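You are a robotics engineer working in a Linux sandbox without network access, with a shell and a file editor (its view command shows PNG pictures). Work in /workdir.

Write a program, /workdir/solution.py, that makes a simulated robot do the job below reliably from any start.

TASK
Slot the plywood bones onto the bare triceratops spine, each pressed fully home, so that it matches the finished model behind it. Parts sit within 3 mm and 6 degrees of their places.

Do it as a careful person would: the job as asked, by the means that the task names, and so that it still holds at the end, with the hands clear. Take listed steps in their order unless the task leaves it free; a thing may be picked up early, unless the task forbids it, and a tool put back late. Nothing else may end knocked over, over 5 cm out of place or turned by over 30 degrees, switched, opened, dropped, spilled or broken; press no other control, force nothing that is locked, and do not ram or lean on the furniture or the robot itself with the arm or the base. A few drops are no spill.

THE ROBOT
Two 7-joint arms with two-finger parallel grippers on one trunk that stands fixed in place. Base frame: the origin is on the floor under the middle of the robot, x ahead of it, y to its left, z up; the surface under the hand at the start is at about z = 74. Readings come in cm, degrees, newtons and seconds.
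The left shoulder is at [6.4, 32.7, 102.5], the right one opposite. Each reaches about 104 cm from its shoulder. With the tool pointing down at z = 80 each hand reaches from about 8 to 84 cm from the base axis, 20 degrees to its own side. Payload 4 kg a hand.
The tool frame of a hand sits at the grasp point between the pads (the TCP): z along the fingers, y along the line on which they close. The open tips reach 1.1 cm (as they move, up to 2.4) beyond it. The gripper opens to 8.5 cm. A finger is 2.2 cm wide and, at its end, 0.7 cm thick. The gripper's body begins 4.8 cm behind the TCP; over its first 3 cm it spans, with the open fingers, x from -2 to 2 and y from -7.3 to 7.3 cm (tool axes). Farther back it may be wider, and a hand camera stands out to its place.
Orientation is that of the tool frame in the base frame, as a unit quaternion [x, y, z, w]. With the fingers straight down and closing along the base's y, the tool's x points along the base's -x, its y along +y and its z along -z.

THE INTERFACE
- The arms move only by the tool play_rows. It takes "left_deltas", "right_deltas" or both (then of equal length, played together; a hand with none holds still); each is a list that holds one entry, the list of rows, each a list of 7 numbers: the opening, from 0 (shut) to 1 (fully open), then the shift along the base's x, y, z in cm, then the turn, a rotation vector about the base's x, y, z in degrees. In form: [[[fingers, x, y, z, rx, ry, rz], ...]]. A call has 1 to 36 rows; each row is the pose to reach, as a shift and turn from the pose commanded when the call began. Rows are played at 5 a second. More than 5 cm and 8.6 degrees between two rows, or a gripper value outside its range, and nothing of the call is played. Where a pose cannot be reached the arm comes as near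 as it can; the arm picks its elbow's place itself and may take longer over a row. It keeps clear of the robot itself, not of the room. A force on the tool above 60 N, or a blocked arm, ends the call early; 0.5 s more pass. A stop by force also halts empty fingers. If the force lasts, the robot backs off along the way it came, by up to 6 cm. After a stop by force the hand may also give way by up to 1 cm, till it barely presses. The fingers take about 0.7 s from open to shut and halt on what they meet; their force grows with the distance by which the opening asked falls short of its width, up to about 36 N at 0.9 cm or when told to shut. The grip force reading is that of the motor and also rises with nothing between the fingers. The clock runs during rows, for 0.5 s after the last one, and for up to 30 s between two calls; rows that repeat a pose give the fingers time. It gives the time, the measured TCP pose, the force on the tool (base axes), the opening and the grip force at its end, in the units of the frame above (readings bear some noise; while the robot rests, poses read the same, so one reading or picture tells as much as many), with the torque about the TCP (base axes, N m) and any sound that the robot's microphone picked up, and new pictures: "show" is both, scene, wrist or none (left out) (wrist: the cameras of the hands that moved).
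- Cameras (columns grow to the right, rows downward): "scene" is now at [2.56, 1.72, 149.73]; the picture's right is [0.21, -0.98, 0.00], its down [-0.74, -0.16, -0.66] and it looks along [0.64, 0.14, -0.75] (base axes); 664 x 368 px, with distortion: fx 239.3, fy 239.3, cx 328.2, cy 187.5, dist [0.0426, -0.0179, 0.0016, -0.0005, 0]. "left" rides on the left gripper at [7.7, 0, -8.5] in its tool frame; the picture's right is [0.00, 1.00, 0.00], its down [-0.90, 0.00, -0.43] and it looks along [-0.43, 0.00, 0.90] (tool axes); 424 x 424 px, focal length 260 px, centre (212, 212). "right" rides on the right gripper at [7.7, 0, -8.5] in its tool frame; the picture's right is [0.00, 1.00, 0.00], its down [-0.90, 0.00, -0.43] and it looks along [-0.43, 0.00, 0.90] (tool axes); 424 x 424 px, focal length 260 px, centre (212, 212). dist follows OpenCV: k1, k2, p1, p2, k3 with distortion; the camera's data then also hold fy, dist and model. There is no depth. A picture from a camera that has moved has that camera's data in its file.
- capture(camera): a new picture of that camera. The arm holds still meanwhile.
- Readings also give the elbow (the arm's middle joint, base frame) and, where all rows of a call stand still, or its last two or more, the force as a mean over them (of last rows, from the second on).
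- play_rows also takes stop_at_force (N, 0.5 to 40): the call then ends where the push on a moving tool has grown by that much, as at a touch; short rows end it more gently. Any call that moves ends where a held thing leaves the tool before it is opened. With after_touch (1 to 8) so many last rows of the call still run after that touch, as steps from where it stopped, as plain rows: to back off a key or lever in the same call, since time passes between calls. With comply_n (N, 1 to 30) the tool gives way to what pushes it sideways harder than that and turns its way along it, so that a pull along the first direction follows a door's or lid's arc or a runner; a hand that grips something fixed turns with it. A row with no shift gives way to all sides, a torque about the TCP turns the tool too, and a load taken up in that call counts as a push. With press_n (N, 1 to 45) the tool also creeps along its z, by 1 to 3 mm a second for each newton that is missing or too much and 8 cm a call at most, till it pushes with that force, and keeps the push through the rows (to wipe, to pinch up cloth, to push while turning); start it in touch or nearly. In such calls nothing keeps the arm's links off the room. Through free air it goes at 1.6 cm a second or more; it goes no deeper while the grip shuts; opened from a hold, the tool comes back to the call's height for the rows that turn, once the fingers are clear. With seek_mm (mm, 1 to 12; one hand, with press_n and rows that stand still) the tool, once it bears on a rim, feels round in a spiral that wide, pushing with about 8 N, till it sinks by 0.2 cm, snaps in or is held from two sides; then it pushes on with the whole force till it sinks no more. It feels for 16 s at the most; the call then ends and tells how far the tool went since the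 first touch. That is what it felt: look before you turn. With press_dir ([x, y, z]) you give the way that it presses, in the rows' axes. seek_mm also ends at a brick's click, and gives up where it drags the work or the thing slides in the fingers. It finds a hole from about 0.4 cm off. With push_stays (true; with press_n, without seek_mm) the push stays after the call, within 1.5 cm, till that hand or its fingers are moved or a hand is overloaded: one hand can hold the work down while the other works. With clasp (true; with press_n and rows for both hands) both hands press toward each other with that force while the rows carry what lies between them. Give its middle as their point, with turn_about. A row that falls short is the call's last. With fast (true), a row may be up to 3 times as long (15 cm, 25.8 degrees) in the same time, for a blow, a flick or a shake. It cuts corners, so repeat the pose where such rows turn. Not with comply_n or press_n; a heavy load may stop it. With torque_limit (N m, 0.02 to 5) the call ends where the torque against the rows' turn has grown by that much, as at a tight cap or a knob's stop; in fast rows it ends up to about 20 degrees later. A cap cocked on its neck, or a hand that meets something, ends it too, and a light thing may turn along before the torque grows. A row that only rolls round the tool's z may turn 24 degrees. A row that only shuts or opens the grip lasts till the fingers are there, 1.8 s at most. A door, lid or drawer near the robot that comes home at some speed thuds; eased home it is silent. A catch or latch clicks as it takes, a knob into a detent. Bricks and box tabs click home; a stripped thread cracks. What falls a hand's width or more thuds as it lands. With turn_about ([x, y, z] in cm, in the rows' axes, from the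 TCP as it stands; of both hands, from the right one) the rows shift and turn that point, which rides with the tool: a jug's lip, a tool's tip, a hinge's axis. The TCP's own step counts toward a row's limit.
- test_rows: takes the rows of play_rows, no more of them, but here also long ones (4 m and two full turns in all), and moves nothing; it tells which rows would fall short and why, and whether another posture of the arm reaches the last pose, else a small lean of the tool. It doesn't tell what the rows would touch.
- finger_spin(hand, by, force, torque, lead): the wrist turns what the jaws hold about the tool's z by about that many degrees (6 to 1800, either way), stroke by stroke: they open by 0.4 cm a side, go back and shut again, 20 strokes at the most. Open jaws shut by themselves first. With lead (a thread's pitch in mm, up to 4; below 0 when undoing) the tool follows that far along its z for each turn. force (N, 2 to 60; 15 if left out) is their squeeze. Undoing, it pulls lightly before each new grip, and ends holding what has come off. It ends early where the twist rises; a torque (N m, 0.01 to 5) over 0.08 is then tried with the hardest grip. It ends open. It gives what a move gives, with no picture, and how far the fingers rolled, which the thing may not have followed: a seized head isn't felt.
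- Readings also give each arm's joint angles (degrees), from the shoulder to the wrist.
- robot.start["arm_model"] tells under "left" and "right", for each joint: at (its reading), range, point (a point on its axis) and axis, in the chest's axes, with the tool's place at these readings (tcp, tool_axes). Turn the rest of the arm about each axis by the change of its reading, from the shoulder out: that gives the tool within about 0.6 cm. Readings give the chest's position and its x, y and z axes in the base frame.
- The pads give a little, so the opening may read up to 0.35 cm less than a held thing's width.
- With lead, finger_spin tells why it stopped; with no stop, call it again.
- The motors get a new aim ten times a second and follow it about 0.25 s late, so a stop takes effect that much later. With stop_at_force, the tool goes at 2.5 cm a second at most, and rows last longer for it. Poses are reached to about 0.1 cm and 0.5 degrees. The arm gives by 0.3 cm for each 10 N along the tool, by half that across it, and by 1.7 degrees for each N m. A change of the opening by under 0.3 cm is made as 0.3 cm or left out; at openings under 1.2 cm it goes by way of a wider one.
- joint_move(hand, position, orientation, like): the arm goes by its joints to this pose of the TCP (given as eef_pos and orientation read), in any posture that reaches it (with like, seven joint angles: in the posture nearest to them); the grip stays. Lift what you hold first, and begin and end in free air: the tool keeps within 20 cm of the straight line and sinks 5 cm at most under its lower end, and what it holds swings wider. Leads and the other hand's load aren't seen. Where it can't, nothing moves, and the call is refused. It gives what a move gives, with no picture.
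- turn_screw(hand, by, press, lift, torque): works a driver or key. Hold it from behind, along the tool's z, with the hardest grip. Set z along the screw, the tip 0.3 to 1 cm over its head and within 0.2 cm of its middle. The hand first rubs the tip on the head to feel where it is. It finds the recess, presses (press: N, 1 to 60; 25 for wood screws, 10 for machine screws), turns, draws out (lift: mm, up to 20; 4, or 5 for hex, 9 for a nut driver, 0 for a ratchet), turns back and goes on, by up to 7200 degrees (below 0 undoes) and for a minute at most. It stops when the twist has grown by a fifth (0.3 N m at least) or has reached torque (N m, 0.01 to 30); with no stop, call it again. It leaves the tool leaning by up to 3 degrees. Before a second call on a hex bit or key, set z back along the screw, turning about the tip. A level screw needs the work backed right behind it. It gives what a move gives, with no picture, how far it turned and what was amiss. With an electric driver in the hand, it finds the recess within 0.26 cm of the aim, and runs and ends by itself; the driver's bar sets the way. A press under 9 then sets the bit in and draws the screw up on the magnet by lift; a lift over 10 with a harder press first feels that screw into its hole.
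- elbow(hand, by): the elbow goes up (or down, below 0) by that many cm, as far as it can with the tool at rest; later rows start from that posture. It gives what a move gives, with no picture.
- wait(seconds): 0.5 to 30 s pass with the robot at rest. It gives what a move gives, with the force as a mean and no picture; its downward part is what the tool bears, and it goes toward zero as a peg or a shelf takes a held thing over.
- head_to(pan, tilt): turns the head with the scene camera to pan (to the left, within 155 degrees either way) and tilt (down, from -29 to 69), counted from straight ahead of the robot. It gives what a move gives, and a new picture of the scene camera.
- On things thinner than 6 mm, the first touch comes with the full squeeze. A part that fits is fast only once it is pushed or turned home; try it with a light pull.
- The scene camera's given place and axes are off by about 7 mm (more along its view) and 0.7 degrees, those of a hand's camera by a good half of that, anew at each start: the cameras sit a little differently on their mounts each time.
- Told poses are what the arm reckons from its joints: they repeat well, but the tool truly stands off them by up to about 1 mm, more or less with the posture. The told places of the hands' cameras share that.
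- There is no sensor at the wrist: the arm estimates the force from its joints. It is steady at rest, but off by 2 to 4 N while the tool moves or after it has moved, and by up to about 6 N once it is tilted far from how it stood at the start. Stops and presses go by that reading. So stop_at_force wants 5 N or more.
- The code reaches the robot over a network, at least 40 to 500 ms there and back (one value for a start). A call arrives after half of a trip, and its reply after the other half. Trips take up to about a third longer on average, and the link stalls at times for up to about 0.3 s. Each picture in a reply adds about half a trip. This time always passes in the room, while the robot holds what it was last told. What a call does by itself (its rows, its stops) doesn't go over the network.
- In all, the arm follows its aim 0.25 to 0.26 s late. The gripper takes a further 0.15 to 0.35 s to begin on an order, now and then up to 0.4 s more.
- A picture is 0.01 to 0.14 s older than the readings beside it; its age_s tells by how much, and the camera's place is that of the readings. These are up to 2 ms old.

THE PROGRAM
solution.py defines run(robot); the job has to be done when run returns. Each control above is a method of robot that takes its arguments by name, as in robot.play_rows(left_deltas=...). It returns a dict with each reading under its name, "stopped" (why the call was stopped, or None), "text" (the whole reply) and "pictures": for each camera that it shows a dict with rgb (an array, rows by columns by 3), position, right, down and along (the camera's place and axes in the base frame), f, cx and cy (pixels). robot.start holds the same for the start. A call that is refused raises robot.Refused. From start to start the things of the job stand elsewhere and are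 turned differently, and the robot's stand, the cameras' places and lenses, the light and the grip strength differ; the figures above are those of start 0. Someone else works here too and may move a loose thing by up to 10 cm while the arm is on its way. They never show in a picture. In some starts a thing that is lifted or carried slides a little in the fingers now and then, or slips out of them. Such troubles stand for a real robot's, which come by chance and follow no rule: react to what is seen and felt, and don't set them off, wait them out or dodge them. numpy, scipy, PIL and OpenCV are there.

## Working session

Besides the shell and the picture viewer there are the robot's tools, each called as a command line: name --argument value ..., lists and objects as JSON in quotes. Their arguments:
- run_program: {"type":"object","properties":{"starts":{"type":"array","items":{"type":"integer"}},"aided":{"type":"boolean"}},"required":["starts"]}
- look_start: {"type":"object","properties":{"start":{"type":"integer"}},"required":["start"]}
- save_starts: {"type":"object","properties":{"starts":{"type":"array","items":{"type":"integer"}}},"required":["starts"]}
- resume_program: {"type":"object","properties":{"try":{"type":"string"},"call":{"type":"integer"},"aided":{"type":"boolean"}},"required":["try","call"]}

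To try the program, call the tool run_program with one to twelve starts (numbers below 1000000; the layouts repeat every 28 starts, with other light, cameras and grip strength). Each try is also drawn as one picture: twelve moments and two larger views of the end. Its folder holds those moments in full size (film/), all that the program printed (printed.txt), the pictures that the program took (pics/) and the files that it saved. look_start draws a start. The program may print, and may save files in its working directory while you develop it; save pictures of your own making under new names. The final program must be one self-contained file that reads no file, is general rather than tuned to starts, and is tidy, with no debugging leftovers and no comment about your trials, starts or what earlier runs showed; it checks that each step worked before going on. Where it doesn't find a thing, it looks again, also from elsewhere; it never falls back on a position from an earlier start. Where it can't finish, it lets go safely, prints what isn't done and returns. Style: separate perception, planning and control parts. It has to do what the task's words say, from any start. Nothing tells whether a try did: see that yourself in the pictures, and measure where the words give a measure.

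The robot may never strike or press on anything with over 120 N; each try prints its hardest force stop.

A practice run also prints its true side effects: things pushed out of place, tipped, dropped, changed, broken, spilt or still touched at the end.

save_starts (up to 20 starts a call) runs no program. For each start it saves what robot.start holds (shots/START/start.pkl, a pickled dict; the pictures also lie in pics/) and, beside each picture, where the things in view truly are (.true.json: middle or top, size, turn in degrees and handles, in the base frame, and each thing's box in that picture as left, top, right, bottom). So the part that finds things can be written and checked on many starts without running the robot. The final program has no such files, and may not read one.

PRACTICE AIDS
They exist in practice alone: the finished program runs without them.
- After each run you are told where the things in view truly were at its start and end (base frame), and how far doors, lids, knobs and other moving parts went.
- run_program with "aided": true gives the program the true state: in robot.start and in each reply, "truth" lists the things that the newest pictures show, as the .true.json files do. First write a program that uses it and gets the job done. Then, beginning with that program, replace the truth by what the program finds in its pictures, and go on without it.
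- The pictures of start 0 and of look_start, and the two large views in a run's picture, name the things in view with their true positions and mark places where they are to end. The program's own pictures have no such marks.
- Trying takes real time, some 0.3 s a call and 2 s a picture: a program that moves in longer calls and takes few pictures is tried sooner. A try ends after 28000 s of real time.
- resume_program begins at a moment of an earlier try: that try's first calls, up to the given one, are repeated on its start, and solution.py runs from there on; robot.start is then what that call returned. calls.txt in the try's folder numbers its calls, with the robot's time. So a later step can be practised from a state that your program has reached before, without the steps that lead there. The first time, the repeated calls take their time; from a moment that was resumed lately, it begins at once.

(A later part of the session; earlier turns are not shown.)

```bash
cd /workdir; cat src/30_perception.py
```

```text
# ======================================================================================
# Perception: draw the kit as it is believed to stand and compare that with pictures
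# ======================================================================================

FINE = 3
FACES = 5
TOP_FACE, FLAT_FACE = 2, 4
WIDE_STEPS = (12, 9, 6, 4, 3, 2, 2)
# Each colour as (log red/green, log blue/green), counted from the colour of the table.
TINTS = {"grey": (0, 0), "wood": (0.23, -0.35), "rim": (0.35, -0.45), "brown": (0.4, -0.45), "pale": (0.04, -0.19),
         "yellow": (0.22, -1.0), "orange": (0.5, -0.72), "green": (-0.38, -0.6), "blue": (-0.52, 0.44)}


def camera_pose(picture):
    axes = np.array([picture["right"], picture["down"], picture["along"]]).T
    return pose(picture["position"], Rotation.from_matrix(axes).as_matrix())


class View:
    """A picture, the camera that took it, and a mask of the pixels that count.

    The camera's pose is the told one, then the error of its mount, then this view's own error.
    """

    def __init__(self, picture, mount):
        self.focal = float(picture["f"])
        self.centre = np.array([picture["cx"], picture["cy"]]) - 0.5
        rgb = np.asarray(picture["rgb"])
        if picture.get("dist") is not None:
            lens = np.array([[self.focal, 0, self.centre[0]], [0, picture.get("fy", self.focal), self.centre[1]],
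                             [0, 0, 1]])
            plain = lens.copy()
            plain[1, 1] = self.focal
            rgb = cv2.undistort(rgb, lens, np.asarray(picture["dist"], float), None, plain)
        self.rgb = rgb.astype(np.float32)
        self.slack = Link()
        self.chain = [Link(camera_pose(picture)), mount, self.slack]
        self.mask = np.zeros(rgb.shape[:2], np.uint8)
        self.mask[4:-4, 4:-4] = 1

    @property
    def pose(self):
        return composed(self.chain)

    def project(self, points):
        seen = transform(inverse(self.pose), points)
        return seen[..., :2] / np.maximum(seen[..., 2:], 1e-3) * self.focal + self.centre

    def sample(self, image, points):
        at = self.project(points).clip(-1e4, 1e4).astype(np.float32)
        return cv2.remap(image, at[..., 0], at[..., 1], cv2.INTER_LINEAR)

    def shows(self, point):
        at = self.project(point)
        return bool(np.all((at > 15) & (at < np.array(self.mask.shape[::-1]) - 15))
                    and self.around(point, 3).mask.mean() > 0.3)

    def hide(self, solids, margin):
        """Masks convex solids, each given by its corners."""
        covered = np.zeros_like(self.mask)
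        for corners in solids:
            if transform(inverse(self.pose), corners)[:, 2].min() > 0.5:
                cv2.fillConvexPoly(covered, cv2.convexHull(self.project(corners).astype(np.int32)), 1)
        self.mask[cv2.dilate(covered, np.ones((2 * margin + 1,) * 2, np.uint8)) > 0] = 0

    def around(self, point, radius):
        """The part of the view that shows a ball."""
        part, middle = copy.copy(self), self.project(point)
        reach = radius * self.focal / np.linalg.norm(point - self.pose[:3, 3]) + 12
        size = np.array(self.mask.shape[::-1])
        x0, y0 = np.clip(middle - reach, 0, size - 20).astype(int)
        x1, y1 = np.clip(middle + reach, 20, size).astype(int)
        part.rgb, part.centre = self.rgb[y0:y1, x0:x1].copy(), self.centre - (x0, y0)
        part.mask = np.pad(self.mask[y0 + 4:y1 - 4, x0 + 4:x1 - 4], 4)
        return part

    def shade(self):
        """Each pixel as (log red/green, log blue/green, log brightness), counted from the table's."""
        logs = np.log(cv2.GaussianBlur(self.rgb, (0, 0), 0.8) + 3)
        shade = np.dstack([logs[..., [0, 2]] - logs[..., [1]], logs[..., 1]])
        area = np.stack(np.broadcast_arrays(np.arange(38.0, 88)[:, None], np.arange(-50.0, 50), TABLE_HEIGHT), -1)
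        table = self.sample(shade, area)[self.sample(self.mask.astype(np.float32), area) > 0.99]
        if len(table) < 30:
            table = shade.reshape(-1, 3)
        warmth = table[:, 0] - table[:, 1]
        return shade - np.median(table[warmth <= np.quantile(warmth, 0.5)], 0)

    def likeness(self, colour):
        """How much each pixel looks like that colour: 1 or -1, and 0 where masked."""
        aim, tint = np.array(TINTS[colour], np.float32), self.shade[..., :2]
        strength = np.clip(tint @ aim / max(aim @ aim, 1e-6), 0.65, 1.4)
        miss = np.linalg.norm(tint - strength[..., None] * aim, axis=2) / (0.09 + 0.09 * np.linalg.norm(aim))
        alike = 1 / (1 + miss ** 4)
        if colour == "pale":
            alike *= np.clip(self.shade[..., 2] / 0.2 + 0.5, 0, 1)
        return ((2 * alike - 1) * self.mask).astype(np.float32)


def render(view, bodies):
    """Which face of which body shows at each fine pixel (0 for none), and 1 / its depth."""
    size = np.array(view.rgb.shape[1::-1]) * FINE
    nearness, labels = np.zeros(size[::-1], np.float32), np.zeros(size[::-1], np.uint8)
    focal, centre, to_camera = view.focal * FINE, (view.centre + 0.5) * FINE - 0.5, inverse(view.pose)
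    for index, body in enumerate(bodies):
        plate, frame = body.plate, to_camera @ body.pose
        points = transform(frame, plate.points)
        if points[:, 2].min() < 1:
            continue
        pixels = points[:, :2] / points[:, 2:] * focal + centre
        low = np.maximum(np.floor(pixels.min(0)), 0).astype(int)
        high = np.minimum(np.ceil(pixels.max(0)) + 1, size).astype(int)
        if (high <= low).any():
            continue
        count, normals = len(plate.quads), plate.normals @ frame[:3, :3].T
        offsets = (normals * points[plate.anchors]).sum(1)
        faces = np.full((high - low)[::-1], count + 2, np.uint8)
        corners = np.round((pixels - low) * 16).astype(np.int32)
        for face in np.argsort(-np.linalg.norm(points[plate.quads].mean(1), axis=1)):
            if offsets[face] < 0:
                cv2.fillConvexPoly(faces, corners[plate.quads[face]], int(face), 8, 4)
        for side in (0, 1):
            if offsets[count + side] < 0:
                cv2.fillPoly(faces, [corners[side * count:(side + 1) * count]], count + side, 8, 4)

        def per_face(values, dtype=np.float32):
            return cv2.LUT(faces, np.resize(np.append(values, 0), 256).astype(dtype))

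        planes, near = normals / np.minimum(offsets, -1e-3)[:, None], 1 / points[:, 2]
        x, y = (((np.arange(low[i], high[i]) - centre[i]) / focal).astype(np.float32) for i in (0, 1))
        here = np.clip(per_face(planes[:, 0]) * x + per_face(planes[:, 1]) * y[:, None] + per_face(planes[:, 2]),
                       per_face(np.r_[near[plate.quads].min(1), [near.min()] * 2]),
                       per_face(np.r_[near[plate.quads].max(1), [near.max()] * 2]))
        kinds = np.r_[np.arange(count) * (plate.colour == "wood"), FLAT_FACE, FLAT_FACE]
        window = np.s_[low[1]:high[1], low[0]:high[0]]
        in_front = here > nearness[window]
        np.copyto(nearness[window], here, where=in_front)
        np.copyto(labels[window], per_face(kinds + 1 + FACES * index, np.uint8), where=in_front)
    return labels, nearness


def paint(view, bodies, labels, span):
    """The rendered faces in the colours that the picture has there.

    While the poses are rough, narrow faces take their colour from the boards' tops instead.
    """
    height, width = view.mask.shape
    painted = np.zeros_like(view.rgb)
    tops = [FACES * index + 1 + TOP_FACE for index, body in enumerate(bodies) if body.plate.colour == "wood"]
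    on_top = np.isin(labels[1::FINE, 1::FINE], tops) & (view.mask > 0)
    wood = np.median(view.rgb[on_top], 0) if on_top.sum() > 50 else np.array([200.0, 150.0, 90.0])
    for label in np.flatnonzero(np.bincount(labels[::FINE, ::FINE].ravel())):
        area = cv2.compare(labels, int(label), cv2.CMP_EQ)
        x, y, w, h = cv2.boundingRect(area)
        x0, y0 = max(x // FINE - 3, 0), max(y // FINE - 3, 0)
        x1, y1 = min((x + w) // FINE + 4, width), min((y + h) // FINE + 4, height)
        cover = cv2.resize(area[y0 * FINE:y1 * FINE, x0 * FINE:x1 * FINE], (x1 - x0, y1 - y0),
                           interpolation=cv2.INTER_AREA)
        cover = cv2.GaussianBlur(cover.astype(np.float32) / 255, (0, 0), 0.7)[..., None]
        window = np.s_[y0:y1, x0:x1]
        is_board = label and bodies[(label - 1) // FACES].plate.colour == "wood"
        if span > 20 and is_board and label not in tops:
            colour = wood * 0.75
        elif span > 20 and not is_board and label % FACES:
            colour = wood * (0.6, 0.48, 0.45)
        else:
            weight = cover ** 8 * view.mask[window][..., None] + 1e-9
            weighted = view.rgb[window] * weight
            mean = weighted.sum((0, 1)) / weight.sum()
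            colour = (cv2.blur(weighted, (span, span)) + 0.02 * mean) / (cv2.blur(weight, (span, span)) + 0.02)[..., None]
        painted[window] += cover * colour
    return painted


class Edges:
    """Points on the edges of one body, and where one view shows each along its normal."""

    def __init__(self, view, body, points, normals, aims, weights):
        self.view, self.body, self.normals, self.aims, self.weights = view, body, normals, aims, weights
        self.points = transform(inverse(body.pose), points)

    def misses(self):
        return (self.view.project(transform(self.body.pose, self.points)) * self.normals).sum(1) - self.aims

    def agreement(self):
        return self.weights * np.exp(-(self.misses() / 0.9) ** 2)

    def gradients(self, columns):
        """How the misses change with the links that have a place among the columns."""
        points, camera = transform(self.body.pose, self.points), self.view.pose
        seen = transform(inverse(camera), points)
        slope = np.c_[self.normals, -(self.normals * seen[:, :2] / seen[:, 2:]).sum(1)] * self.view.focal / seen[:, 2:]
        slope = slope @ camera[:3, :3].T
        result = np.zeros((len(points), len(columns), 6))
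        for sign, chain in ((1, self.body.chain), (-1, self.view.chain)):
            for depth, link in enumerate(chain):
                if link in columns:
                    frame = composed(chain[:depth + 1])
                    twist = np.radians(np.cross(points - frame[:3, 3], slope))
                    result[:, columns[link]] += sign * np.c_[slope @ frame[:3, :3], twist @ frame[:3, :3]]
        return result.reshape(len(points), -1)


def match(view, bodies, reach):
    """Looks for each drawn edge in the picture, up to that many pixels to either side."""
    labels, nearness = render(view, bodies)
    drawn = paint(view, bodies, labels, 6 * reach + 1)
    coarse, square = labels[1::FINE, 1::FINE], np.ones((3, 3), np.uint8)
    gx, gy = (cv2.Sobel(drawn, cv2.CV_32F, *order) / 8 for order in ((1, 0), (0, 1)))
    xx, xy, yy = (gx * gx).sum(2), (gx * gy).sum(2), (gy * gy).sum(2)
    steepness = np.sqrt(xx + yy)
    ys, xs = np.nonzero((cv2.dilate(coarse, square) != cv2.erode(coarse, square)) & (view.mask > 0) & (steepness > 3))
    if len(xs) < 10:
        return []
    angle = 0.5 * np.arctan2(2 * xy[ys, xs], (xx - yy)[ys, xs])
    pixels, normals = np.c_[xs, ys], np.c_[np.cos(angle), np.sin(angle)]

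    def across(image, offsets):
        at = (pixels[:, None] + normals[:, None] * np.asarray(offsets)[:, None]).astype(np.float32)
        return cv2.remap(image, at[..., 0], at[..., 1], cv2.INTER_LINEAR, borderMode=cv2.BORDER_REPLICATE)

    before, at_edge, after = across(steepness, (-1, 0, 1)).T
    crest = (at_edge >= before) & (at_edge > after)
    if not crest.any():
        return []
    pixels, normals = pixels[crest], normals[crest]
    stride, half = max(0.5, reach / 6), 5
    steps = round(reach / stride)
    soft = [cv2.GaussianBlur(image, (0, 0), stride) if stride > 0.5 else image for image in (drawn, view.rgb)]
    wanted = across(soft[0], np.arange(-half, half + 1) * stride)
    wanted -= wanted.mean(1, keepdims=True)
    seen = across(soft[1], np.arange(-half - steps, half + steps + 1) * stride)
    seen = np.lib.stride_tricks.sliding_window_view(seen, 2 * half + 1, axis=1)
    seen = seen - seen.mean(-1, keepdims=True)
    wanted_power, seen_power = (wanted ** 2).sum((1, 2))[:, None] + 1, (seen ** 2).sum((2, 3)) + 1
    gain = np.clip(np.sqrt(seen_power / wanted_power), 0.6, 1.7)
    scores = 2 * np.einsum("nsck,nkc->ns", seen, wanted) / (seen_power / gain + wanted_power * gain)
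    rows, best = np.arange(len(scores)), scores.argmax(1)
    within = (best > 0) & (best < 2 * steps)
    best = best.clip(1, 2 * steps - 1)
    left, peak, right = (scores[rows, best + i] for i in (-1, 0, 1))
    shifts = stride * (best - steps + np.clip(0.5 * (right - left) / np.maximum(2 * peak - left - right, 1e-6), -0.5, 0.5))
    power = np.minimum(wanted_power[:, 0], seen_power[rows, best])
    weights = within * np.clip((peak - 0.7) / 0.25, 0, 1) * power / (power + 2000)

    around = np.array(list(itertools.product(range(-4, 5, 2), repeat=2)))
    fine = (pixels[:, None] * FINE + 1 + around).clip(0, np.array(labels.shape[::-1]) - 1)
    nearest = fine[rows, nearness[fine[..., 1], fine[..., 0]].argmax(1)]
    owners = (labels[nearest[:, 1], nearest[:, 0]].astype(int) - 1) // FACES
    depths = 1 / np.maximum(nearness[nearest[:, 1], nearest[:, 0]], 1e-3)
    points = transform(view.pose, np.c_[(pixels - view.centre) / view.focal, np.ones(len(rows))] * depths[:, None])
    aims = (pixels * normals).sum(1) + shifts
    return [Edges(view, body, *(values[owners == index] for values in (points, normals, aims, weights)))
            for index, body in enumerate(bodies) if (owners == index).any()]


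def fit(scenes, freedom, reaches):
    """Adjusts links so that the bodies of each (view, bodies) lie on their edges in the picture.

    freedom gives for each link how far it may be off: three shifts and three turns.
    """
    columns = {link: index for index, link in enumerate(freedom)}
    before = [link.pose.copy() for link in freedom]
    firmness = 1 / np.concatenate([np.maximum(spread, 1e-3) for spread in freedom.values()]) ** 2
    found = []
    for reach in reaches:
        found = [edges for view, bodies in scenes for edges in match(view, bodies, reach)]
        for _ in range(4):
            normal = np.diag(firmness)
            pull = np.concatenate([deviation(old, link.pose) for old, link in zip(before, freedom)]) * firmness
            for edges in found:
                misses, gradients = edges.misses(), edges.gradients(columns)
                weights = 0.1 * edges.weights / (1 + (misses / (0.25 * reach)) ** 2) ** 2
                normal += gradients.T @ (gradients * weights[:, None])
                pull += gradients.T @ (weights * misses)
            for link, step in zip(freedom, -np.linalg.solve(normal, pull).reshape(-1, 6)):
                link.pose = link.pose @ pose(step[:3], turn(step[3:]))
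    return found


def support(found, bodies, view=None):
    """The share of these bodies' edges that the pictures bear out."""
    values = [edges.agreement() for edges in found if edges.body in bodies and view in (None, edges.view)]
    return sum(value.sum() for value in values) / (sum(len(value) for value in values) + 15)


def colour_samples(bodies, frame):
    """Points that should show a certain colour, as (point in that frame, colour, weight)."""
    groups = {"wood": [], "surround": [], "ply": []}
    for body in bodies:
        plate, to_frame = body.plate, inverse(frame) @ body.pose
        if plate.colour == "wood":
            length, width, height = plate.high
            for x, y in itertools.product(np.linspace(-1, 1, 9) * (length - 0.7), np.linspace(-1, 1, 5) * (width - 0.7)):
                groups["wood"].append((transform(to_frame, (x, y, height)), "wood"))
            for share, side in itertools.product(np.linspace(-1, 1, 9), (-1, 1)):
                for x, y in ((share * length, side * (width + 1.8)), (side * (length + 1.8), share * width)):
                    groups["surround"].append((transform(to_frame, (x, y, height / 2)), "grey"))
        elif plate is not POST:
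            groups["ply"] += [(transform(to_frame, (x, 0, z)), plate.colour) for x, z in plate.inner_points(1.1)]
    groups = [group for group in groups.values() if group]
    return [(point, colour, 1 / len(group) / len(groups)) for group in groups for point, colour in group]


def search(view, samples, height, low, high, step, count=1):
    """The level poses within an area that best explain the colours, as (score, pose)."""
    pad = int(max(np.linalg.norm(point[:2]) for point, _, _ in samples) / step) + 2
    xs, ys = (np.arange(-pad, (high[i] - low[i]) / step + pad + 1) * step + low[i] for i in (0, 1))
    shape = len(xs) - 2 * pad, len(ys) - 2 * pad
    keys = [(round(point[2] / step) * step, colour) for point, colour, _ in samples]
    maps = {colour: view.likeness(colour) for colour in {colour for _, colour in keys}}
    layers = {(z, colour): view.sample(maps[colour], np.stack(np.broadcast_arrays(xs[:, None], ys, height + z), -1))
              for z, colour in set(keys)}
    points, yaws = np.array([point for point, _, _ in samples]), np.arange(0, 360, 5)
    scores = np.zeros((len(yaws), *shape), np.float32)
    for score, yaw in zip(scores, yaws):
        cells = np.round(transform(pose(yaw=yaw), points)[:, :2] / step).astype(int) + pad
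        for (i, j), key, (_, _, weight) in zip(cells, keys, samples):
            score += weight * layers[key][i:i + shape[0], j:j + shape[1]]
    results, apart = [], int(3 / step)
    for _ in range(count):
        k, i, j = np.unravel_index(scores.argmax(), scores.shape)
        results.append((float(scores[k, i, j]), pose((xs[i + pad], ys[j + pad], height), yaw=yaws[k])))
        scores[np.abs(wrapped(yaws - yaws[k])) < 40, max(i - apart, 0):i + apart + 1, max(j - apart, 0):j + apart + 1] = -1
    return results
```

```bash
cd /workdir; sed -n 1,330p src/60_job.py
```

```text
# ======================================================================================
# The job
# ======================================================================================

CUBE = np.array(list(itertools.product((-1, 1), repeat=3)))
ATTEMPTS = 9
LIKELY, PLAUSIBLE = 0.45, 0.25
# How far along and across the spine a piece is aimed beside its slot, from one attempt to the next.
NUDGES = 0.11 * np.array([(0, 0), (1, 1), (-1, -1), (1, -1), (-1, 1), (2, 0), (-2, 0), (0, 2), (0, -2)])


class Step:
    """A seat, the piece that is to fill it, and the tool poses that have been tried on that while it lay loose."""

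    def __init__(self, kind, seat):
        self.kind, self.seat = kind, seat
        self.piece, self.failed = None, []
        self.snapped = self.done = False


class Job:
    def __init__(self, robot):
        self.rig, self.world = Rig(robot), World()
        self.arms = [Arm(self.rig, hand) for hand in HANDS]
        self.steps, self.last_round = [], False

    def partner(self, arm):
        return self.arms[1 - self.arms.index(arm)]

    def nearest_first(self, point):
        return sorted(self.arms, key=lambda arm: np.linalg.norm(point - arm.model.shoulder))

    # ---- getting about

    def travel(self, arm, goal):
        """Takes a hand over everything to a pose, or to the ceiling over it.

        The other hand, if empty, first makes way where it would be met or hemmed in.
        """
        other = self.partner(arm)
        legs = route(self.world, arm, arm.aim, goal)
        if not other.width:
            retreat = route(self.world, other, other.aim, other.model.park)
            if min(arm_gap(arm.model, legs, other.model.spheres(other.aim)),
                   arm_gap(other.model, retreat, arm.model.spheres(raised(self.world, arm, goal)))) < ARM_CLEARANCE:
                other.follow(retreat)
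        if not arm.follow(legs, 3.0 if arm.width else 4.5):
            raise Trouble(f"the {arm.hand} arm did not get to its goal")
        arm.raise_elbow()

    def park(self, arm):
        self.travel(arm, arm.model.park)
        if arm.twisted:
            arm.unwind()

    def straighten(self, arm):
        """Parks an arm in the posture that the plans count on, whatever its posture is now."""
        rise = arm.model.park[2, 3] - arm.aim[2, 3]
        if rise > 1:
            arm.follow(arm.line(shifted(arm.aim, UP * rise)))
        if not arm.unwind():
            self.travel(arm, arm.model.park)
            arm.unwind()

    def untwist(self):
        for arm in self.arms:
            if arm.twisted:
                self.straighten(arm)

    def withdraw(self, arm):
        """Rises straight, and then on to the ceiling."""
        clear = shifted(arm.aim, UP * LOW_HOVER)
        arm.follow(arm.line(clear) + route(self.world, arm, clear, clear), 2.0)

    def get_clear(self, arm):
        """Feels a hand's way up to the ceiling, backing off from what it meets."""
        for attempt in range(4):
            if arm.feel(route(self.world, arm, arm.aim, arm.aim)):
                return
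            arm.feel(arm.line(arm.aim @ pose((0, 0, -3))), 2 * TOUCH)

    # ---- looking

    def look(self, arm):
        view, other = View(arm.picture(), arm.mount), self.partner(arm)
        own = arm.shape
        view.hide(transform(arm.link.pose, own.corners[:own.seen_by_own_camera]), 4 if arm.calibrated else 14)
        view.hide(transform(other.link.pose, other.shape.corners), 3)
        centres, radii = other.model.spheres(other.link.pose)
        view.hide(centres[:13, None] + 0.8 * radii[:13, None, None] * CUBE, 0)
        return view

    def look_at(self, arm, target, preference, distances):
        """A view of a point from a viewpoint of that kind, or None."""
        arm.gap = FULL_GAP
        tool = vantage(self.world, arm, target, distances, preference)
        if tool is None:
            return None
        self.travel(arm, tool)
        return self.look(arm)

    def overview(self):
        """Finds the boards that are not known, with the head camera."""
        for pan, tilt, least in ((0, 50, 0.1), (15, 42, 0.1), (-15, 42, 0.1), (0, 46, -0.2)):
            picture = self.rig.call("head_to", pan=pan, tilt=tilt)["pictures"]["scene"]
            survey(self.world, View(picture, Link()), least)
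            if all(board.found for board in self.world.boards):
                return
        raise Trouble("not found: " + ", ".join(board.name for board in self.world.boards if not board.found))

    def visit(self, arm, board, preference, distances=(30, 35, 40)):
        """Looks at a board and measures it. Returns the view, or None."""
        target = board.link.pose[:3, 3] + UP * (3 if board in self.world.holders else 7)
        view = self.look_at(arm, target, preference, distances)
        return view if view and locate(self.world, board, view, ARM_PLAY if arm.calibrated else MOUNT_PLAY) else None

    def find(self, arm, board):
        """Looks for a board from several sides, and then over the whole table."""
        board.not_at, may_be_upset = [], board in self.world.holders and board.measured
        for attempt in range(5):
            if attempt:
                for each in self.arms:
                    self.park(each)
                board.found = False
                board.not_at.append(board.link.pose)
                self.overview()
            for upset, roll in [(False, -60), (False, 60)] + [(True, 60), (True, -60)] * may_be_upset:
                board.upset = upset
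                if self.visit(arm, board, from_above(arm.model, roll), (34, 40)):
                    return
        raise Trouble(f"the {board.name} is not to be seen")

    def prepare(self, arm):
        """Measures how a hand's camera sits on its mount."""
        spine = self.world.spine
        for attempt in range(3):
            holder = min(self.world.holders, key=lambda board: np.linalg.norm(board.link.pose[:3, 3] - arm.model.shoulder))
            sightings = []
            for board, roll in ((holder, -70), (holder, 70), (spine, 20), (spine, None)):
                preference = facing(spine.link.pose[:3, 1], 40) if roll is None else from_above(arm.model, roll)
                view = self.visit(arm, board, preference)
                if view:
                    sightings.append((view, board, board.link.pose))
                elif roll is not None:
                    self.find(arm, board)
            if len(sightings) >= 3 and calibrate(self.world, arm.mount, sightings):
                arm.calibrated = True
                return
        raise Trouble(f"the {arm.hand} camera's pictures do not agree")

    def read_model(self):
        """The order of the ribs on the finished model, from tail to head."""
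        model, totals = self.world.model, {}
        for arm, elevation in itertools.product(self.arms[::-1], (24, 36)):
            view = self.visit(arm, model, facing(model.link.pose[:3, 1], elevation), (30, 36, 42, 50))
            if view:
                for ribs, evidence in rib_evidence(self.world, view).items():
                    totals[ribs] = totals.get(ribs, 0) + evidence
                best, second = sorted(totals, key=totals.get)[:-3:-1]
                self.world.dress_model(best)
                if totals[best] - totals[second] > 12:
                    return best
        if not totals:
            model.found = False
            model.not_at.append(model.link.pose)
            raise Trouble("the finished model is not to be seen")
        return best

    # ---- taking a piece from its holder

    def sight(self, arm, board, tool):
        """Looks at a board from over a pose of the tool. Tells whether it still stands where it was."""
        was, arm.gap = board.link.pose, FULL_GAP
        self.travel(arm, shifted(tool, UP * 12))
        if not locate(self.world, board, self.look(arm), ARM_PLAY):
            self.find(arm, board)
        return within(was, board.link.pose, 1, 4)

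    def pinch(self, arm, tool):
        """Comes down from above and shuts the fingers there. Tells whether they hold plywood."""
        arm.open(PICK_GAP)
        if arm.feel(descent(self.world, arm, tool)) and arm.grasp():
            return True
        arm.open(PICK_GAP)
        self.withdraw(arm)
        return False

    def slide(self, board, goal, arm, handle):
        """Slides a board along the table, by something that stands on it."""
        move = inverse(board.origin) @ goal
        if self.sight(arm, board, board.link.pose @ handle) and self.pinch(arm, board.link.pose @ handle):
            origin = board.slid_from = board.origin
            arm.feel(arm.line(shifted(origin @ move @ handle, UP * 0.1)), 25)
            arm.relax()
            arm.open(PICK_GAP)
            board.link.pose = arm.tool @ inverse(handle)
            self.withdraw(arm)
            self.sight(arm, board, arm.aim @ pose((0, 0, 9)))
            board.slid_from = origin

    def make_room(self):
        """Slides boards a little nearer where the steps ahead are out of easy reach."""
        for attempt in range(3):
            slide = plan_slide(self.world, self.arms, [(step.kind, step.seat) for step in self.steps if not step.piece])
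            if slide is None:
                return
            self.slide(*slide)

    def put_back(self, board):
        """Slides a board back to where it stood, if it has been pushed. Tells whether it is then in its place."""
        was, origin = board.stood
        for attempt in range(4):
            self.find(self.nearest_first(board.link.pose[:3, 3])[0], board)
            board.slid_from = origin
            in_place = within(origin, board.link.pose, MOST_SLIDE + 0.4, 24)
            pushed = not (in_place and within(was, board.link.pose, 3, 15))
            handle = pushed and attempt < 3 and plan_handle(self.world, self.arms, board, was)
            if not handle:
                return in_place
            for piece in self.world.on(self.world.table):
                piece.pass_to(self.world.nowhere)
            self.slide(board, was, *handle)

    def tidy(self):
        """With both hands empty, checks the boards near which a loose piece has been handled."""
        for board in self.world.boards:
            if board.stood and not any(arm.width for arm in self.arms):
                if self.put_back(board) and not lie_near(self.world.loose(), board):
                    board.stood = None

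    def take(self, step):
        """Lifts a piece for a step just clear of its holder."""
        self.untwist()
        for attempt in range(4):
            plan = plan_step(self.world, self.arms, step.kind, step.seat)
            if plan is None or plan.cost > 2 * AWKWARD:
                self.make_room()
                plan = plan_step(self.world, self.arms, step.kind, step.seat)
            if plan is None:
                step.piece = stock(self.world, step.kind)[0]
                return step.piece.pass_to(self.world.table)
            arm, piece = plan.arm, plan.piece
            if self.sight(arm, piece.carrier, piece.pose @ plan.grasp):
                break
        else:
            raise Trouble("its holder does not stay in one place")
        step.piece = piece
        if not self.pinch(arm, piece.pose @ plan.grasp):
            piece.pass_to(self.world.nowhere)
            raise Trouble("the fingers did not find it in its holder")
        piece.put(arm, inverse(plan.grasp))
        piece.seat = plan.seat
        arm.follow(arm.line(shifted(arm.aim, UP * (HOLDER_DEPTH + 0.4))), 0.8)

    # ---- getting back a piece that is loose

    def observe(self, piece, target, preference, distances):
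        """A list with a clue to a lost piece, if either hand can get such a view of the target."""
        for arm in self.nearest_first(target):
            self.park(self.partner(arm))
            view = self.look_at(arm, target, preference, distances)
            if view:
                for board in [*self.world.holders, self.world.spine]:
                    if np.linalg.norm((board.link.pose[:3, 3] - target)[:2]) < 22 and view.shows(board.link.pose[:3, 3]):
                        locate(self.world, board, view, ARM_PLAY)
                view.slack.pose = np.eye(4)
                return [Clue(self.world, view, piece)]
        return []

    def examine(self, step, clues, place, lost_at):
        """Adds views of a place from more and more sides. Tells whether they show the lost piece."""
        piece, heading = step.piece, bearing(place)
        usual = [self.world.spine.link.pose @ step.seat, piece.first_place.pose]
        for sides in ((-55, 55), (0, 140), (-140, None)):
            for side in sides:
                preference = (facing(unit(piece.pose[:3, 1] * (1, 1, 0)), 40) if side is None
                              else along(turn(UP * (heading + side)) @ turn((0, 55, 0))[:, 0]))
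                clues += self.observe(piece, place, preference, (27, 31, 36))
            rating = locate_stray(self.world, piece, clues, lost_at, usual)
            if rating > LIKELY and sum(clue.view.shows(piece.middle) for clue in clues) > 2:
                return True
            if rating > PLAUSIBLE:
                place = piece.middle
            elif sides[0] == 0:
                break
        return rating > FAIR

    def search(self, step):
        """Looks for a lost piece under where it was last, and then all over the table."""
        piece, was = step.piece, step.piece.pose
        lost_at, clues, examined = np.r_[piece.middle[:2], TABLE_HEIGHT + 3], [], []
        spots = lattice((38, -45, TABLE_HEIGHT), (90, 45, TABLE_HEIGHT), 30).reshape(-1, 3)
        boards = [board.link.pose[:3, 3] + 2 * UP for board in [*self.world.holders, self.world.spine]]
        for spot in [lost_at] + sorted(spots, key=lambda spot: np.linalg.norm(spot - lost_at)):
            clues += self.observe(piece, spot, along(-UP), (42, 36))
            places = itertools.chain(likely_places(self.world, clues, lost_at) if clues else [], [lost_at], boards)
            fresh = (place for place in places if all(np.linalg.norm((place - old)[:2]) > 7 for old in examined))
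            place = next(fresh, None)
            if place is not None:
                examined.append(place)
                if self.examine(step, clues, place, lost_at):
                    return piece.pass_to(self.world.table)
        piece.link.pose = was
        raise Stuck("it is lost")

    def mind_boards(self, piece):
        """Notes how the boards stand that may be pushed while a loose piece is got at."""
        for board in [*self.world.holders, self.world.spine]:
            if not board.stood and lie_near([piece], board):
                board.stood = board.link.pose, board.origin

    def make_way(self, step):
        """Takes away a piece that pens in a loose one on their holder. Tells whether there was one to be got at."""
        for piece in neighbours(self.world, step.piece):
            other = next(each for each in self.steps if each.kind == piece.kind and not each.piece)
            if plan_pickup(self.world, self.arms, piece, other.seat, []):
                other.piece = piece
                piece.pass_to(self.world.table)
                self.carry_out(other)
                step.piece.pass_to(self.world.nowhere)
                step.failed.clear()
                return True
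        return False

    def poise(self, plan):
        """Brings the shut fingers to just over a piece. Tells whether they got there."""
        arm, over = plan.arm, shifted(plan.tool, UP)
        self.travel(arm, shifted(over, plan.entry))
        arm.open(0)
        return arm.feel(descent(self.world, arm, shifted(over, plan.entry))) and arm.feel(arm.line(over))
```

```bash
cd /workdir; sed -n 330,660p src/60_job.py
```

```text
        return arm.feel(descent(self.world, arm, shifted(over, plan.entry))) and arm.feel(arm.line(over))

    def draw_out(self, step):
        """Slides a loose piece into the open under a fingertip."""
        piece = step.piece
        plan = plan_drag(self.world, self.arms, piece, step.failed)
        if plan is None:
            raise Stuck("it lies where the fingers cannot get at it")
        arm = plan.arm
        step.failed.append(inverse(piece.pose) @ plan.tool)
        self.park(self.partner(arm))
        piece.pass_to(self.world.nowhere)
        if self.poise(plan):
            arm.feel(arm.line(shifted(plan.tool, -0.4 * UP)), 0.75 * TOUCH)
            pressed = shifted(arm.tool, -0.45 * UP)
            arm.feel(arm.line(pressed, shifted(pressed, plan.leave)), 2.5 * TOUCH)
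            piece.link.pose = shifted(piece.link.pose, (arm.tool - pressed)[:3, 3] * (1, 1, 0))
            arm.feel(arm.line(shifted(arm.tool, UP), shifted(arm.tool, UP + plan.entry)), 2 * TOUCH)

    def pick_up(self, step):
        """Takes hold of a loose piece, and lifts it clear unless it stands in its slot."""
        piece, step.snapped = step.piece, False
        plan = plan_pickup(self.world, self.arms, piece, step.seat, step.failed)
        if (plan is None or len(step.failed) > 1) and self.make_way(step):
            raise Trouble("it was penned in on its holder")
        self.mind_boards(piece)
        if plan is None:
            if not any(seating_grasps(self.world, arm, piece, step.seat) for arm in self.arms):
                raise Stuck("no hand can get at its seat")
            self.draw_out(step)
            raise Trouble("it lay where it could not be gripped")
        arm, outside, slot = plan.arm, shifted(plan.tool, plan.entry), in_slot(self.world, piece, step.seat)
        step.failed.append(plan.grasp.tool)
        self.park(self.partner(arm))
        self.travel(arm, outside)
        arm.open(plan.grasp.gap)
        if arm.feel(descent(self.world, arm, outside)) and arm.feel(arm.line(plan.tool)) and arm.grasp(plan.grasp.width):
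            piece.put(arm, inverse(plan.grasp.tool))
            piece.seat, freed = slot, shifted(plan.tool, plan.leave)
            if self.can_seat(piece) or arm.feel(arm.line(freed) + route(self.world, arm, freed, freed), 1.5 * TOUCH):
                step.failed.pop()
                return
            arm.feel(arm.line(*[freed] * bool(arm.aim[2, 3] > freed[2, 3]), plan.tool), 2 * TOUCH)
        piece.pass_to(self.world.nowhere)
        arm.open(plan.grasp.gap)
        if arm.aim[2, 3] < outside[2, 3]:
            arm.feel(arm.line(outside), 2 * TOUCH)
        raise Trouble("it could not be picked up")

    def set_down(self, piece):
        """Lays a held piece on the table."""
        arm = piece.carrier
        tool = free_place(self.world, arm, piece)
        self.travel(arm, tool)
        arm.feel(descent(self.world, arm, tool))
        arm.open(arm.width + 4)
        piece.pass_to(self.world.nowhere)
        self.get_clear(arm)

    # ---- changing the grasp

    def can_seat(self, piece):
        return (piece.seat is not None
                and seat_cost(self.world, piece.carrier, piece, held_grasp(piece), piece.seat) < np.inf)

    def hand_over(self, piece, grasp, frame):
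        """Brings a held piece to a pose, where the other hand takes it with that grasp."""
        giver, taker = piece.carrier, self.partner(piece.carrier)
        self.park(taker)
        self.travel(giver, frame @ inverse(piece.link.pose))
        taker.open(grasp.gap)
        views = [self.look(giver)]
        for tool in stand_offs(taker, piece, grasp):
            self.travel(taker, tool)
            views.append(self.look(taker))
        if not gauge_held(self.world, piece, views, held_grasp(piece).width == PLY):
            self.park(taker)
            self.set_down(piece)
            raise Trouble("it is not to be seen how it lies in the hand")
        held, tool = held_grasp(piece), piece.pose @ grasp.tool
        if not hands_fit(held, grasp, 0.25) or taker.model.strain(tool) == np.inf:
            return
        leaver = taker
        if (taker.follow(taker.line(tool @ pose((0, 0, -5.5))), 2.0) and taker.feel(taker.line(tool))
                and taker.grasp(grasp.width)):
            leaver, piece.seat = giver, None
            piece.put(taker, inverse(grasp.tool))
        leaver.open((held if leaver is giver else grasp).gap)
        leaver.follow(leaver.line(leaver.aim @ pose((0, 0, -6)), leaver.aim @ pose((0, 0, -STAND_OFF))), 1.5)
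        self.park(leaver)
        if leaver is taker:
            raise Trouble("the other hand could not take it over")

    def regrasp(self, step):
        """Passes a piece from hand to hand until it is held in a way that suits its seat."""
        piece = step.piece
        relay = Relay(self.world, self.arms, piece, step.seat)
        for attempt in range(5):
            cost, grasp, frame = relay.plan(piece.carrier, held_grasp(piece))
            if grasp is None:
                break
            self.hand_over(piece, grasp, frame)
        cost, piece.seat = best_seat(self.world, piece.carrier, piece, held_grasp(piece), step.seat)
        if cost == np.inf:
            self.set_down(piece)
            raise Trouble("it cannot be seated the way it is held")

    # ---- putting it on the spine

    def carrier_of(self, kind):
        """The mounted bone that a leg of that kind hangs on, or None."""
        return next((step.piece for step in self.steps if step.done and step.kind == CARRIERS[kind][0]), None)

    def home(self, piece):
        """The tool's pose when the piece that it holds is home."""
        seat = piece.seat
        if piece.kind in CARRIERS:
            bone = self.carrier_of(piece.kind)
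            seat = bone.link.pose @ inverse(bone.seat) @ seat
        return self.world.spine.link.pose @ seat @ inverse(piece.link.pose)

    def watch(self, arm, piece):
        """Brings the other hand to where it sees the held piece over its place."""
        other, home = self.partner(arm), self.home(piece)
        seated = home @ piece.link.pose
        target = transform(seated, slot_end(piece.kind)) + UP * 2.5
        obstacles = [arm.model.spheres(tool) for tool in (arm.aim, home)]
        other.gap = FULL_GAP
        for attempt in range(2):
            for preference, distances in ((facing(seated[:3, 1], 28), (26, 31, 36)), (anywhere, (30, 38, 46))):
                tool = vantage(self.world, other, target, distances, preference, obstacles)
                if tool is not None:
                    return self.travel(other, tool)
            self.park(other)
        raise Trouble("there is no view of its place")

    def measure(self, arm, piece):
        """Measures the held piece and the spine. A piece whose pose in the hand is not to be seen is laid down."""
        other = self.partner(arm)
        views = self.look(arm), self.look(other)
        if piece.kind == "frill" and in_slot(self.world, piece, piece.seat) is None:
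            gauge_spin(self.world, piece, *views)
        rating = gauge(self.world, piece, *views)
        if rating < SURE and any(locate(self.world, self.world.spine, view, ARM_PLAY) for view in views[::-1]):
            rating = gauge(self.world, piece, *views)
            if not rating and not gauge_held(self.world, piece, views, True):
                self.park(other)
                self.set_down(piece)
        elif not rating:
            self.park(arm)
            self.find(other, self.world.spine)
        if not rating:
            raise Trouble("it and its place are not both to be seen")

    def hover(self, arm, piece):
        """Lowers a held piece to just over its slot."""
        aside = np.zeros(3)
        if piece.kind in CARRIERS:
            aside = -0.6 * np.sign(SLOT_ENDS[piece.kind][0]) * self.world.spine.link.pose[:3, 0]
        for attempt in range(4):
            was = self.home(piece)
            self.travel(arm, shifted(was, aside))
            self.watch(arm, piece)
            self.measure(arm, piece)
            if not self.can_seat(piece):
                raise Trouble("the grasp does not suit its seat")
            if within(was, self.home(piece), 2, 20):
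                break
        if not arm.feel(descent(self.world, arm, shifted(self.home(piece), aside + UP * LOW_HOVER))):
            raise Trouble("it met something on its way down")

    def press(self, step, arm, home):
        """Presses a piece down and notes whether it snaps. Tells whether it went into its slot."""
        self.rig.snapped = False
        try:
            return arm.press(home)
        finally:
            step.snapped = step.snapped or self.rig.snapped

    def insert(self, step):
        """Feeds a piece from over its slot into it and presses it home. One that will not go in is laid down."""
        piece, arm = step.piece, step.piece.carrier
        for attempt, nudge in enumerate(NUDGES):
            for look in range(3):
                was = self.home(piece)
                self.measure(arm, piece)
                change = separation(was, self.home(piece))[0]
                if change < 0.35:
                    break
                if change > 2:
                    raise Trouble("it is no longer over its slot")
                arm.feel(arm.line(shifted(self.home(piece), UP * LOW_HOVER)))
            home = shifted(self.home(piece), self.world.spine.link.pose[:3, :2] @ nudge)
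            if self.press(step, arm, home) or step.snapped:
                return
            height = arm.tool[2, 3] - home[2, 3]
            arm.follow(arm.line(shifted(arm.tool, UP * (LOW_HOVER - height))), 0.8)
            if attempt > 1 and height > JOINT_OVERLAP + 0.2:
                break
        self.set_down(piece)
        raise Trouble("it does not go into its slot")

    def sits_home(self, arm, piece, tolerance):
        """Takes a hand away from a piece. Tells whether the other hand's camera shows that in its seat."""
        other = self.partner(arm)
        self.withdraw(arm)
        seen = gauge_seated(self.world, piece, self.look(other))
        if not seen:
            self.park(arm)
            view = self.look_at(other, piece.middle, facing(piece.pose[:3, 1], 38), (26, 31, 36))
            seen = view and gauge_seated(self.world, piece, view)
        return seen and within(piece.link.pose, piece.seat, *tolerance)

    def release(self, step):
        """Lets go of a piece in its slot, presses on its top unless it has snapped, and checks that it is home."""
        piece, arm = step.piece, step.piece.carrier
        arm.open(RELEASE_GAP)
        piece.put(self.world.spine, piece.seat)
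        if not step.snapped and self.sits_home(arm, piece, (0.6, 7)):
            plan = plan_push(self.world, arm, piece)
            if plan and self.poise(plan):
                self.press(step, arm, plan.tool)
        if not step.snapped:
            raise Trouble("it has not snapped home")
        if not self.sits_home(arm, piece, (0.2, 4)):
            raise Trouble("it is not seen to be home")

    # ---- the whole

    def advance(self, step):
        """Carries a step on from wherever its piece is. One that is only in another's way is laid on the table."""
        self.persist("tidying", self.tidy, 2)
        if step.piece is None:
            self.take(step)
        piece = step.piece
        if piece.carrier in (self.world.nowhere, self.world.spine):
            piece.pass_to(self.world.nowhere)
            self.search(step)
        if piece.carrier is self.world.table:
            piece.seat = in_slot(self.world, piece, step.seat)
            if step.snapped and piece.seat is not None:
                step.done = True
                return piece.put(self.world.spine, piece.seat)
            self.pick_up(step)
        if not self.is_due(step):
            return self.set_down(piece)
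        if not self.can_seat(piece):
            self.regrasp(step)
        if in_slot(self.world, piece, step.seat) is None:
            self.hover(piece.carrier, piece)
        else:
            self.watch(piece.carrier, piece)
        self.insert(step)
        self.release(step)
        step.done = True

    def recover(self):
        """After trouble: notes what the hands no longer hold, and gets them clear of things."""
        for arm in self.arms:
            arm.aim = arm.link.pose = arm.tool
            if not (arm.holding and self.world.on(arm)):
                for piece in self.world.on(arm):
                    piece.pass_to(self.world.nowhere)
                if arm.gap <= arm.width:
                    arm.open(max(arm.width, PLY) + PICK_GAP - PLY)
        for arm in self.arms:
            self.get_clear(arm)
        self.untwist()

    def persist(self, name, action, attempts):
        """Tries an action again and again. Tells whether it worked."""
        for attempt in range(attempts):
            try:
                if attempt:
                    self.recover()
                action()
                return True
            except Exception as trouble:
                print(f"{name}: {trouble}")
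                if isinstance(trouble, Stuck):
                    break
        return False

    def get_ready(self):
        for arm in self.arms:
            self.straighten(arm)
        self.overview()
        for arm in self.arms:
            if not arm.calibrated:
                self.prepare(arm)
        self.steps = [Step(kind, seat) for kind, seat in seats(self.read_model())]
        self.make_room()

    def empty_hands(self):
        self.recover()
        for arm in self.arms:
            for piece in self.world.on(arm):
                self.set_down(piece)
        for arm in self.arms:
            self.straighten(arm)

    def carry_out(self, step):
        if not self.persist(step.kind, functools.partial(self.advance, step), ATTEMPTS):
            self.persist("letting go", self.empty_hands, 3)

    def is_due(self, step):
        """A leg waits for the bone that it hangs on, and the frill for the forelegs, whose way it bars."""
        if step.done or step.kind in CARRIERS and not self.carrier_of(step.kind):
            return False
        return step.kind != "frill" or self.last_round or all(leg.done for leg in self.steps if leg.kind == "foreleg")

    def run(self):
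        if not self.persist("getting ready", self.get_ready, 4):
            print("Not done: no piece has been put on the spine.")
        for last_round, step in itertools.product((False, False, True), self.steps):
            self.last_round = last_round
            if self.is_due(step):
                self.carry_out(step)
        self.persist("tidying", self.tidy, 2)
        self.persist("parking", lambda: [self.park(arm) for arm in self.arms], 3)
        for step in self.steps:
            if not step.done:
                print(f"Not done: a {step.kind} is not on the spine.")
        for board in self.world.boards:
            if board.stood:
                print(f"Not done: the {board.name} may be out of its place.")


def run(robot):
    Job(robot).run()
```

```bash
cd /workdir; cat dev/load.py; cat dev/build.py; sed -n 1,80p dev/debug.py; ls dev | tr '\n' ' '; nproc
```

```text
import glob,sys,pickle,time
for f in sorted(glob.glob('/workdir/src/[0-8]*.py')):
    exec(compile(open(f).read(),f,'exec'))
np.set_printoptions(suppress=True,linewidth=200,precision=2)
def overlay(v,bodies):
    label,_=render(v,bodies)
    im=cv2.resize(v.rgb.astype(np.uint8)[:,:,::-1],None,fx=FINE,fy=FINE,interpolation=cv2.INTER_CUBIC)
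    e=(label!=np.roll(label,1,0))|(label!=np.roll(label,1,1))
    im[e]=(255,255,0)
    m=cv2.resize(v.mask,None,fx=FINE,fy=FINE,interpolation=cv2.INTER_NEAREST)
    im[(m!=np.roll(m,1,0))|(m!=np.roll(m,1,1))]=(0,0,255)
    return im
def montage(ims,nc,path='v/o.png',scale=1):
    ims=[cv2.resize(i,None,fx=scale,fy=scale,interpolation=cv2.INTER_AREA) for i in ims]
    H=max(i.shape[0] for i in ims);W=max(i.shape[1] for i in ims)
    ims=[np.pad(i,((0,H-i.shape[0]),(0,W-i.shape[1]),(0,0))) for i in ims]
    while len(ims)%nc: ims.append(np.zeros_like(ims[0]))
    cv2.imwrite(path,np.vstack([np.hstack(ims[i:i+nc]) for i in range(0,len(ims),nc)]))
def eef(L,h): return pose(L[h+'_eef_pos'],Rotation.from_quat(L[h+'_orientation']).as_matrix())
import glob,sys
parts=[open(f).read().strip('\n') for f in sorted(glob.glob('/workdir/src/*.py'))]
s='\n\n\n'.join(parts)+'\n'
if 'final' not in sys.argv:
    s+=open('/workdir/dev/debug.py').read()
    for f in sys.argv[1:]: s+='\n'+open(f).read()
open('/workdir/solution.py','w').write(s)
compile(s,'solution.py','exec'); print(len(s.split('\n')),'lines')


# ---------------------------------------------------------------- development logging
import pickle as _pickle, time as _time, traceback as _tb
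np.set_printoptions(suppress=True, linewidth=220, precision=2)
_LOG = []
_STATE = {"depth": 0, "truth": {}, "n": 0, "job": None}


def _say(*a):
    line = "  " * _STATE["depth"] + " ".join(str(x) for x in a)
    if _STATE.get("replay"):
        print(line, flush=True)
    else:
        with open("trace.txt", "a") as f:
            f.write(line + "\n")


def _name(x):
    for k in ("hand", "kind", "name"):
        if isinstance(getattr(x, k, None), str):
            return getattr(x, k)
    if isinstance(x, np.ndarray) and x.shape == (4, 4):
        return str(x[:3, 3].round(1))
    return x if isinstance(x, (str, int, float, bool, type(None))) else ""


def _wrap(owner, name, after=None):
    get = owner.__getitem__ if isinstance(owner, dict) else lambda n: getattr(owner, n)
    try:
        f = get(name)
    except (KeyError, AttributeError):
        return

    def g(*a, **k):
        _say(">", name, *[_name(x) for x in a])
        _STATE["depth"] += 1
        t = _time.process_time()
        try:
            r = f(*a, **k)
            if after:
                after(r, *a)
            if isinstance(r, (bool, np.bool_)) or _time.process_time() - t > 3:
                _say("=", _name(r), f"cpu {_time.process_time() - t:.1f}")
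            return r
        except Trouble as e:
            _say("TROUBLE", e)
            raise
        except Exception:
            _say("CRASH", _tb.format_exc()[-900:])
            raise
        finally:
            _STATE["depth"] -= 1
    if isinstance(owner, dict):
        owner[name] = g
    else:
        setattr(owner, name, g)


_call = Rig.call


def _logged_call(self, name, **k):
    try:
        r = _call(self, name, **k)
    except Trouble as e:
        _LOG.append((name, k, "refused " + str(e)))
        _say("REFUSED", name, e)
        raise
    _LOG.append((name, k, r))
    _STATE["n"] += 1
    for t in r.get("truth") or []:
        _STATE["truth"].setdefault(t["name"], []).append(t)
    _STATE["now"] = r.get("truth") or _STATE.get("now")
    heard = [l for l in r["text"].split("\n") if "heard" in l]
    if name in ("play_rows", "joint_move", "wait", "elbow"):
        hands = [h for h in HANDS if h + "_deltas" in k or k.get("hand") == h]
        for h in hands:
            n = len(k.get(h + "_deltas", [[]])[0])
            _say(f"#{_STATE['n']} t{r['t']:.0f} {h[0]} {n}r" + name * (n == 0), np.array(r[h + "_eef_pos"]), "F", np.array(r[h + "_contact_force"]), "gap", r[h + "_finger_gap"],
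b1.py b2.py b3.py b4.py b5.py base.py base2.py build.py caps.py cases.py check.py cover.py d1.py d10.py d11.py d12.py d13.py d14.py d2.py d3.py d4.py d5.py d6.py d7.py d8.py d9.py debug.py drops.py end023.txt end024.txt end035.txt end036.txt end040.txt end047.txt end051.txt end052.txt end060.txt end061.txt end062.txt ex1.py ex2.py ex3.py ex4.py f1.py f2.py f3.py g1.py g2.py g3.py g4.py g5.py g6.py g7.py gauges.py h1.py h2.py h3.py h4.py h5.py h6.py h7.py h8.py k1.py kin.py known.pkl known0.pkl lay.py load.py loose0.py m1.py mk_edge.py mont.py presses.py reach.py replay.py s1.py s2.py short.sh show.py slips.py stats.py sub.py t1.py t10.py t2.py t3.py t4.py t5.py t6.py t7.py t8.py t9.py truth.py u1.py u2.py v1.py v2.py v3.py v4.py v5.py v6.py v7.py v8.py v9.py vis0.py w1.py w2.py w3.py w4.py w5.py w6.py w7.py w8.py w9.py x1.py x10.py x2.py x3.py x4.py x5.py x6.py x7.py x8.py x9.py y1.py y2.py y3.py z1.py z2.py z3.py z4.py 2
```

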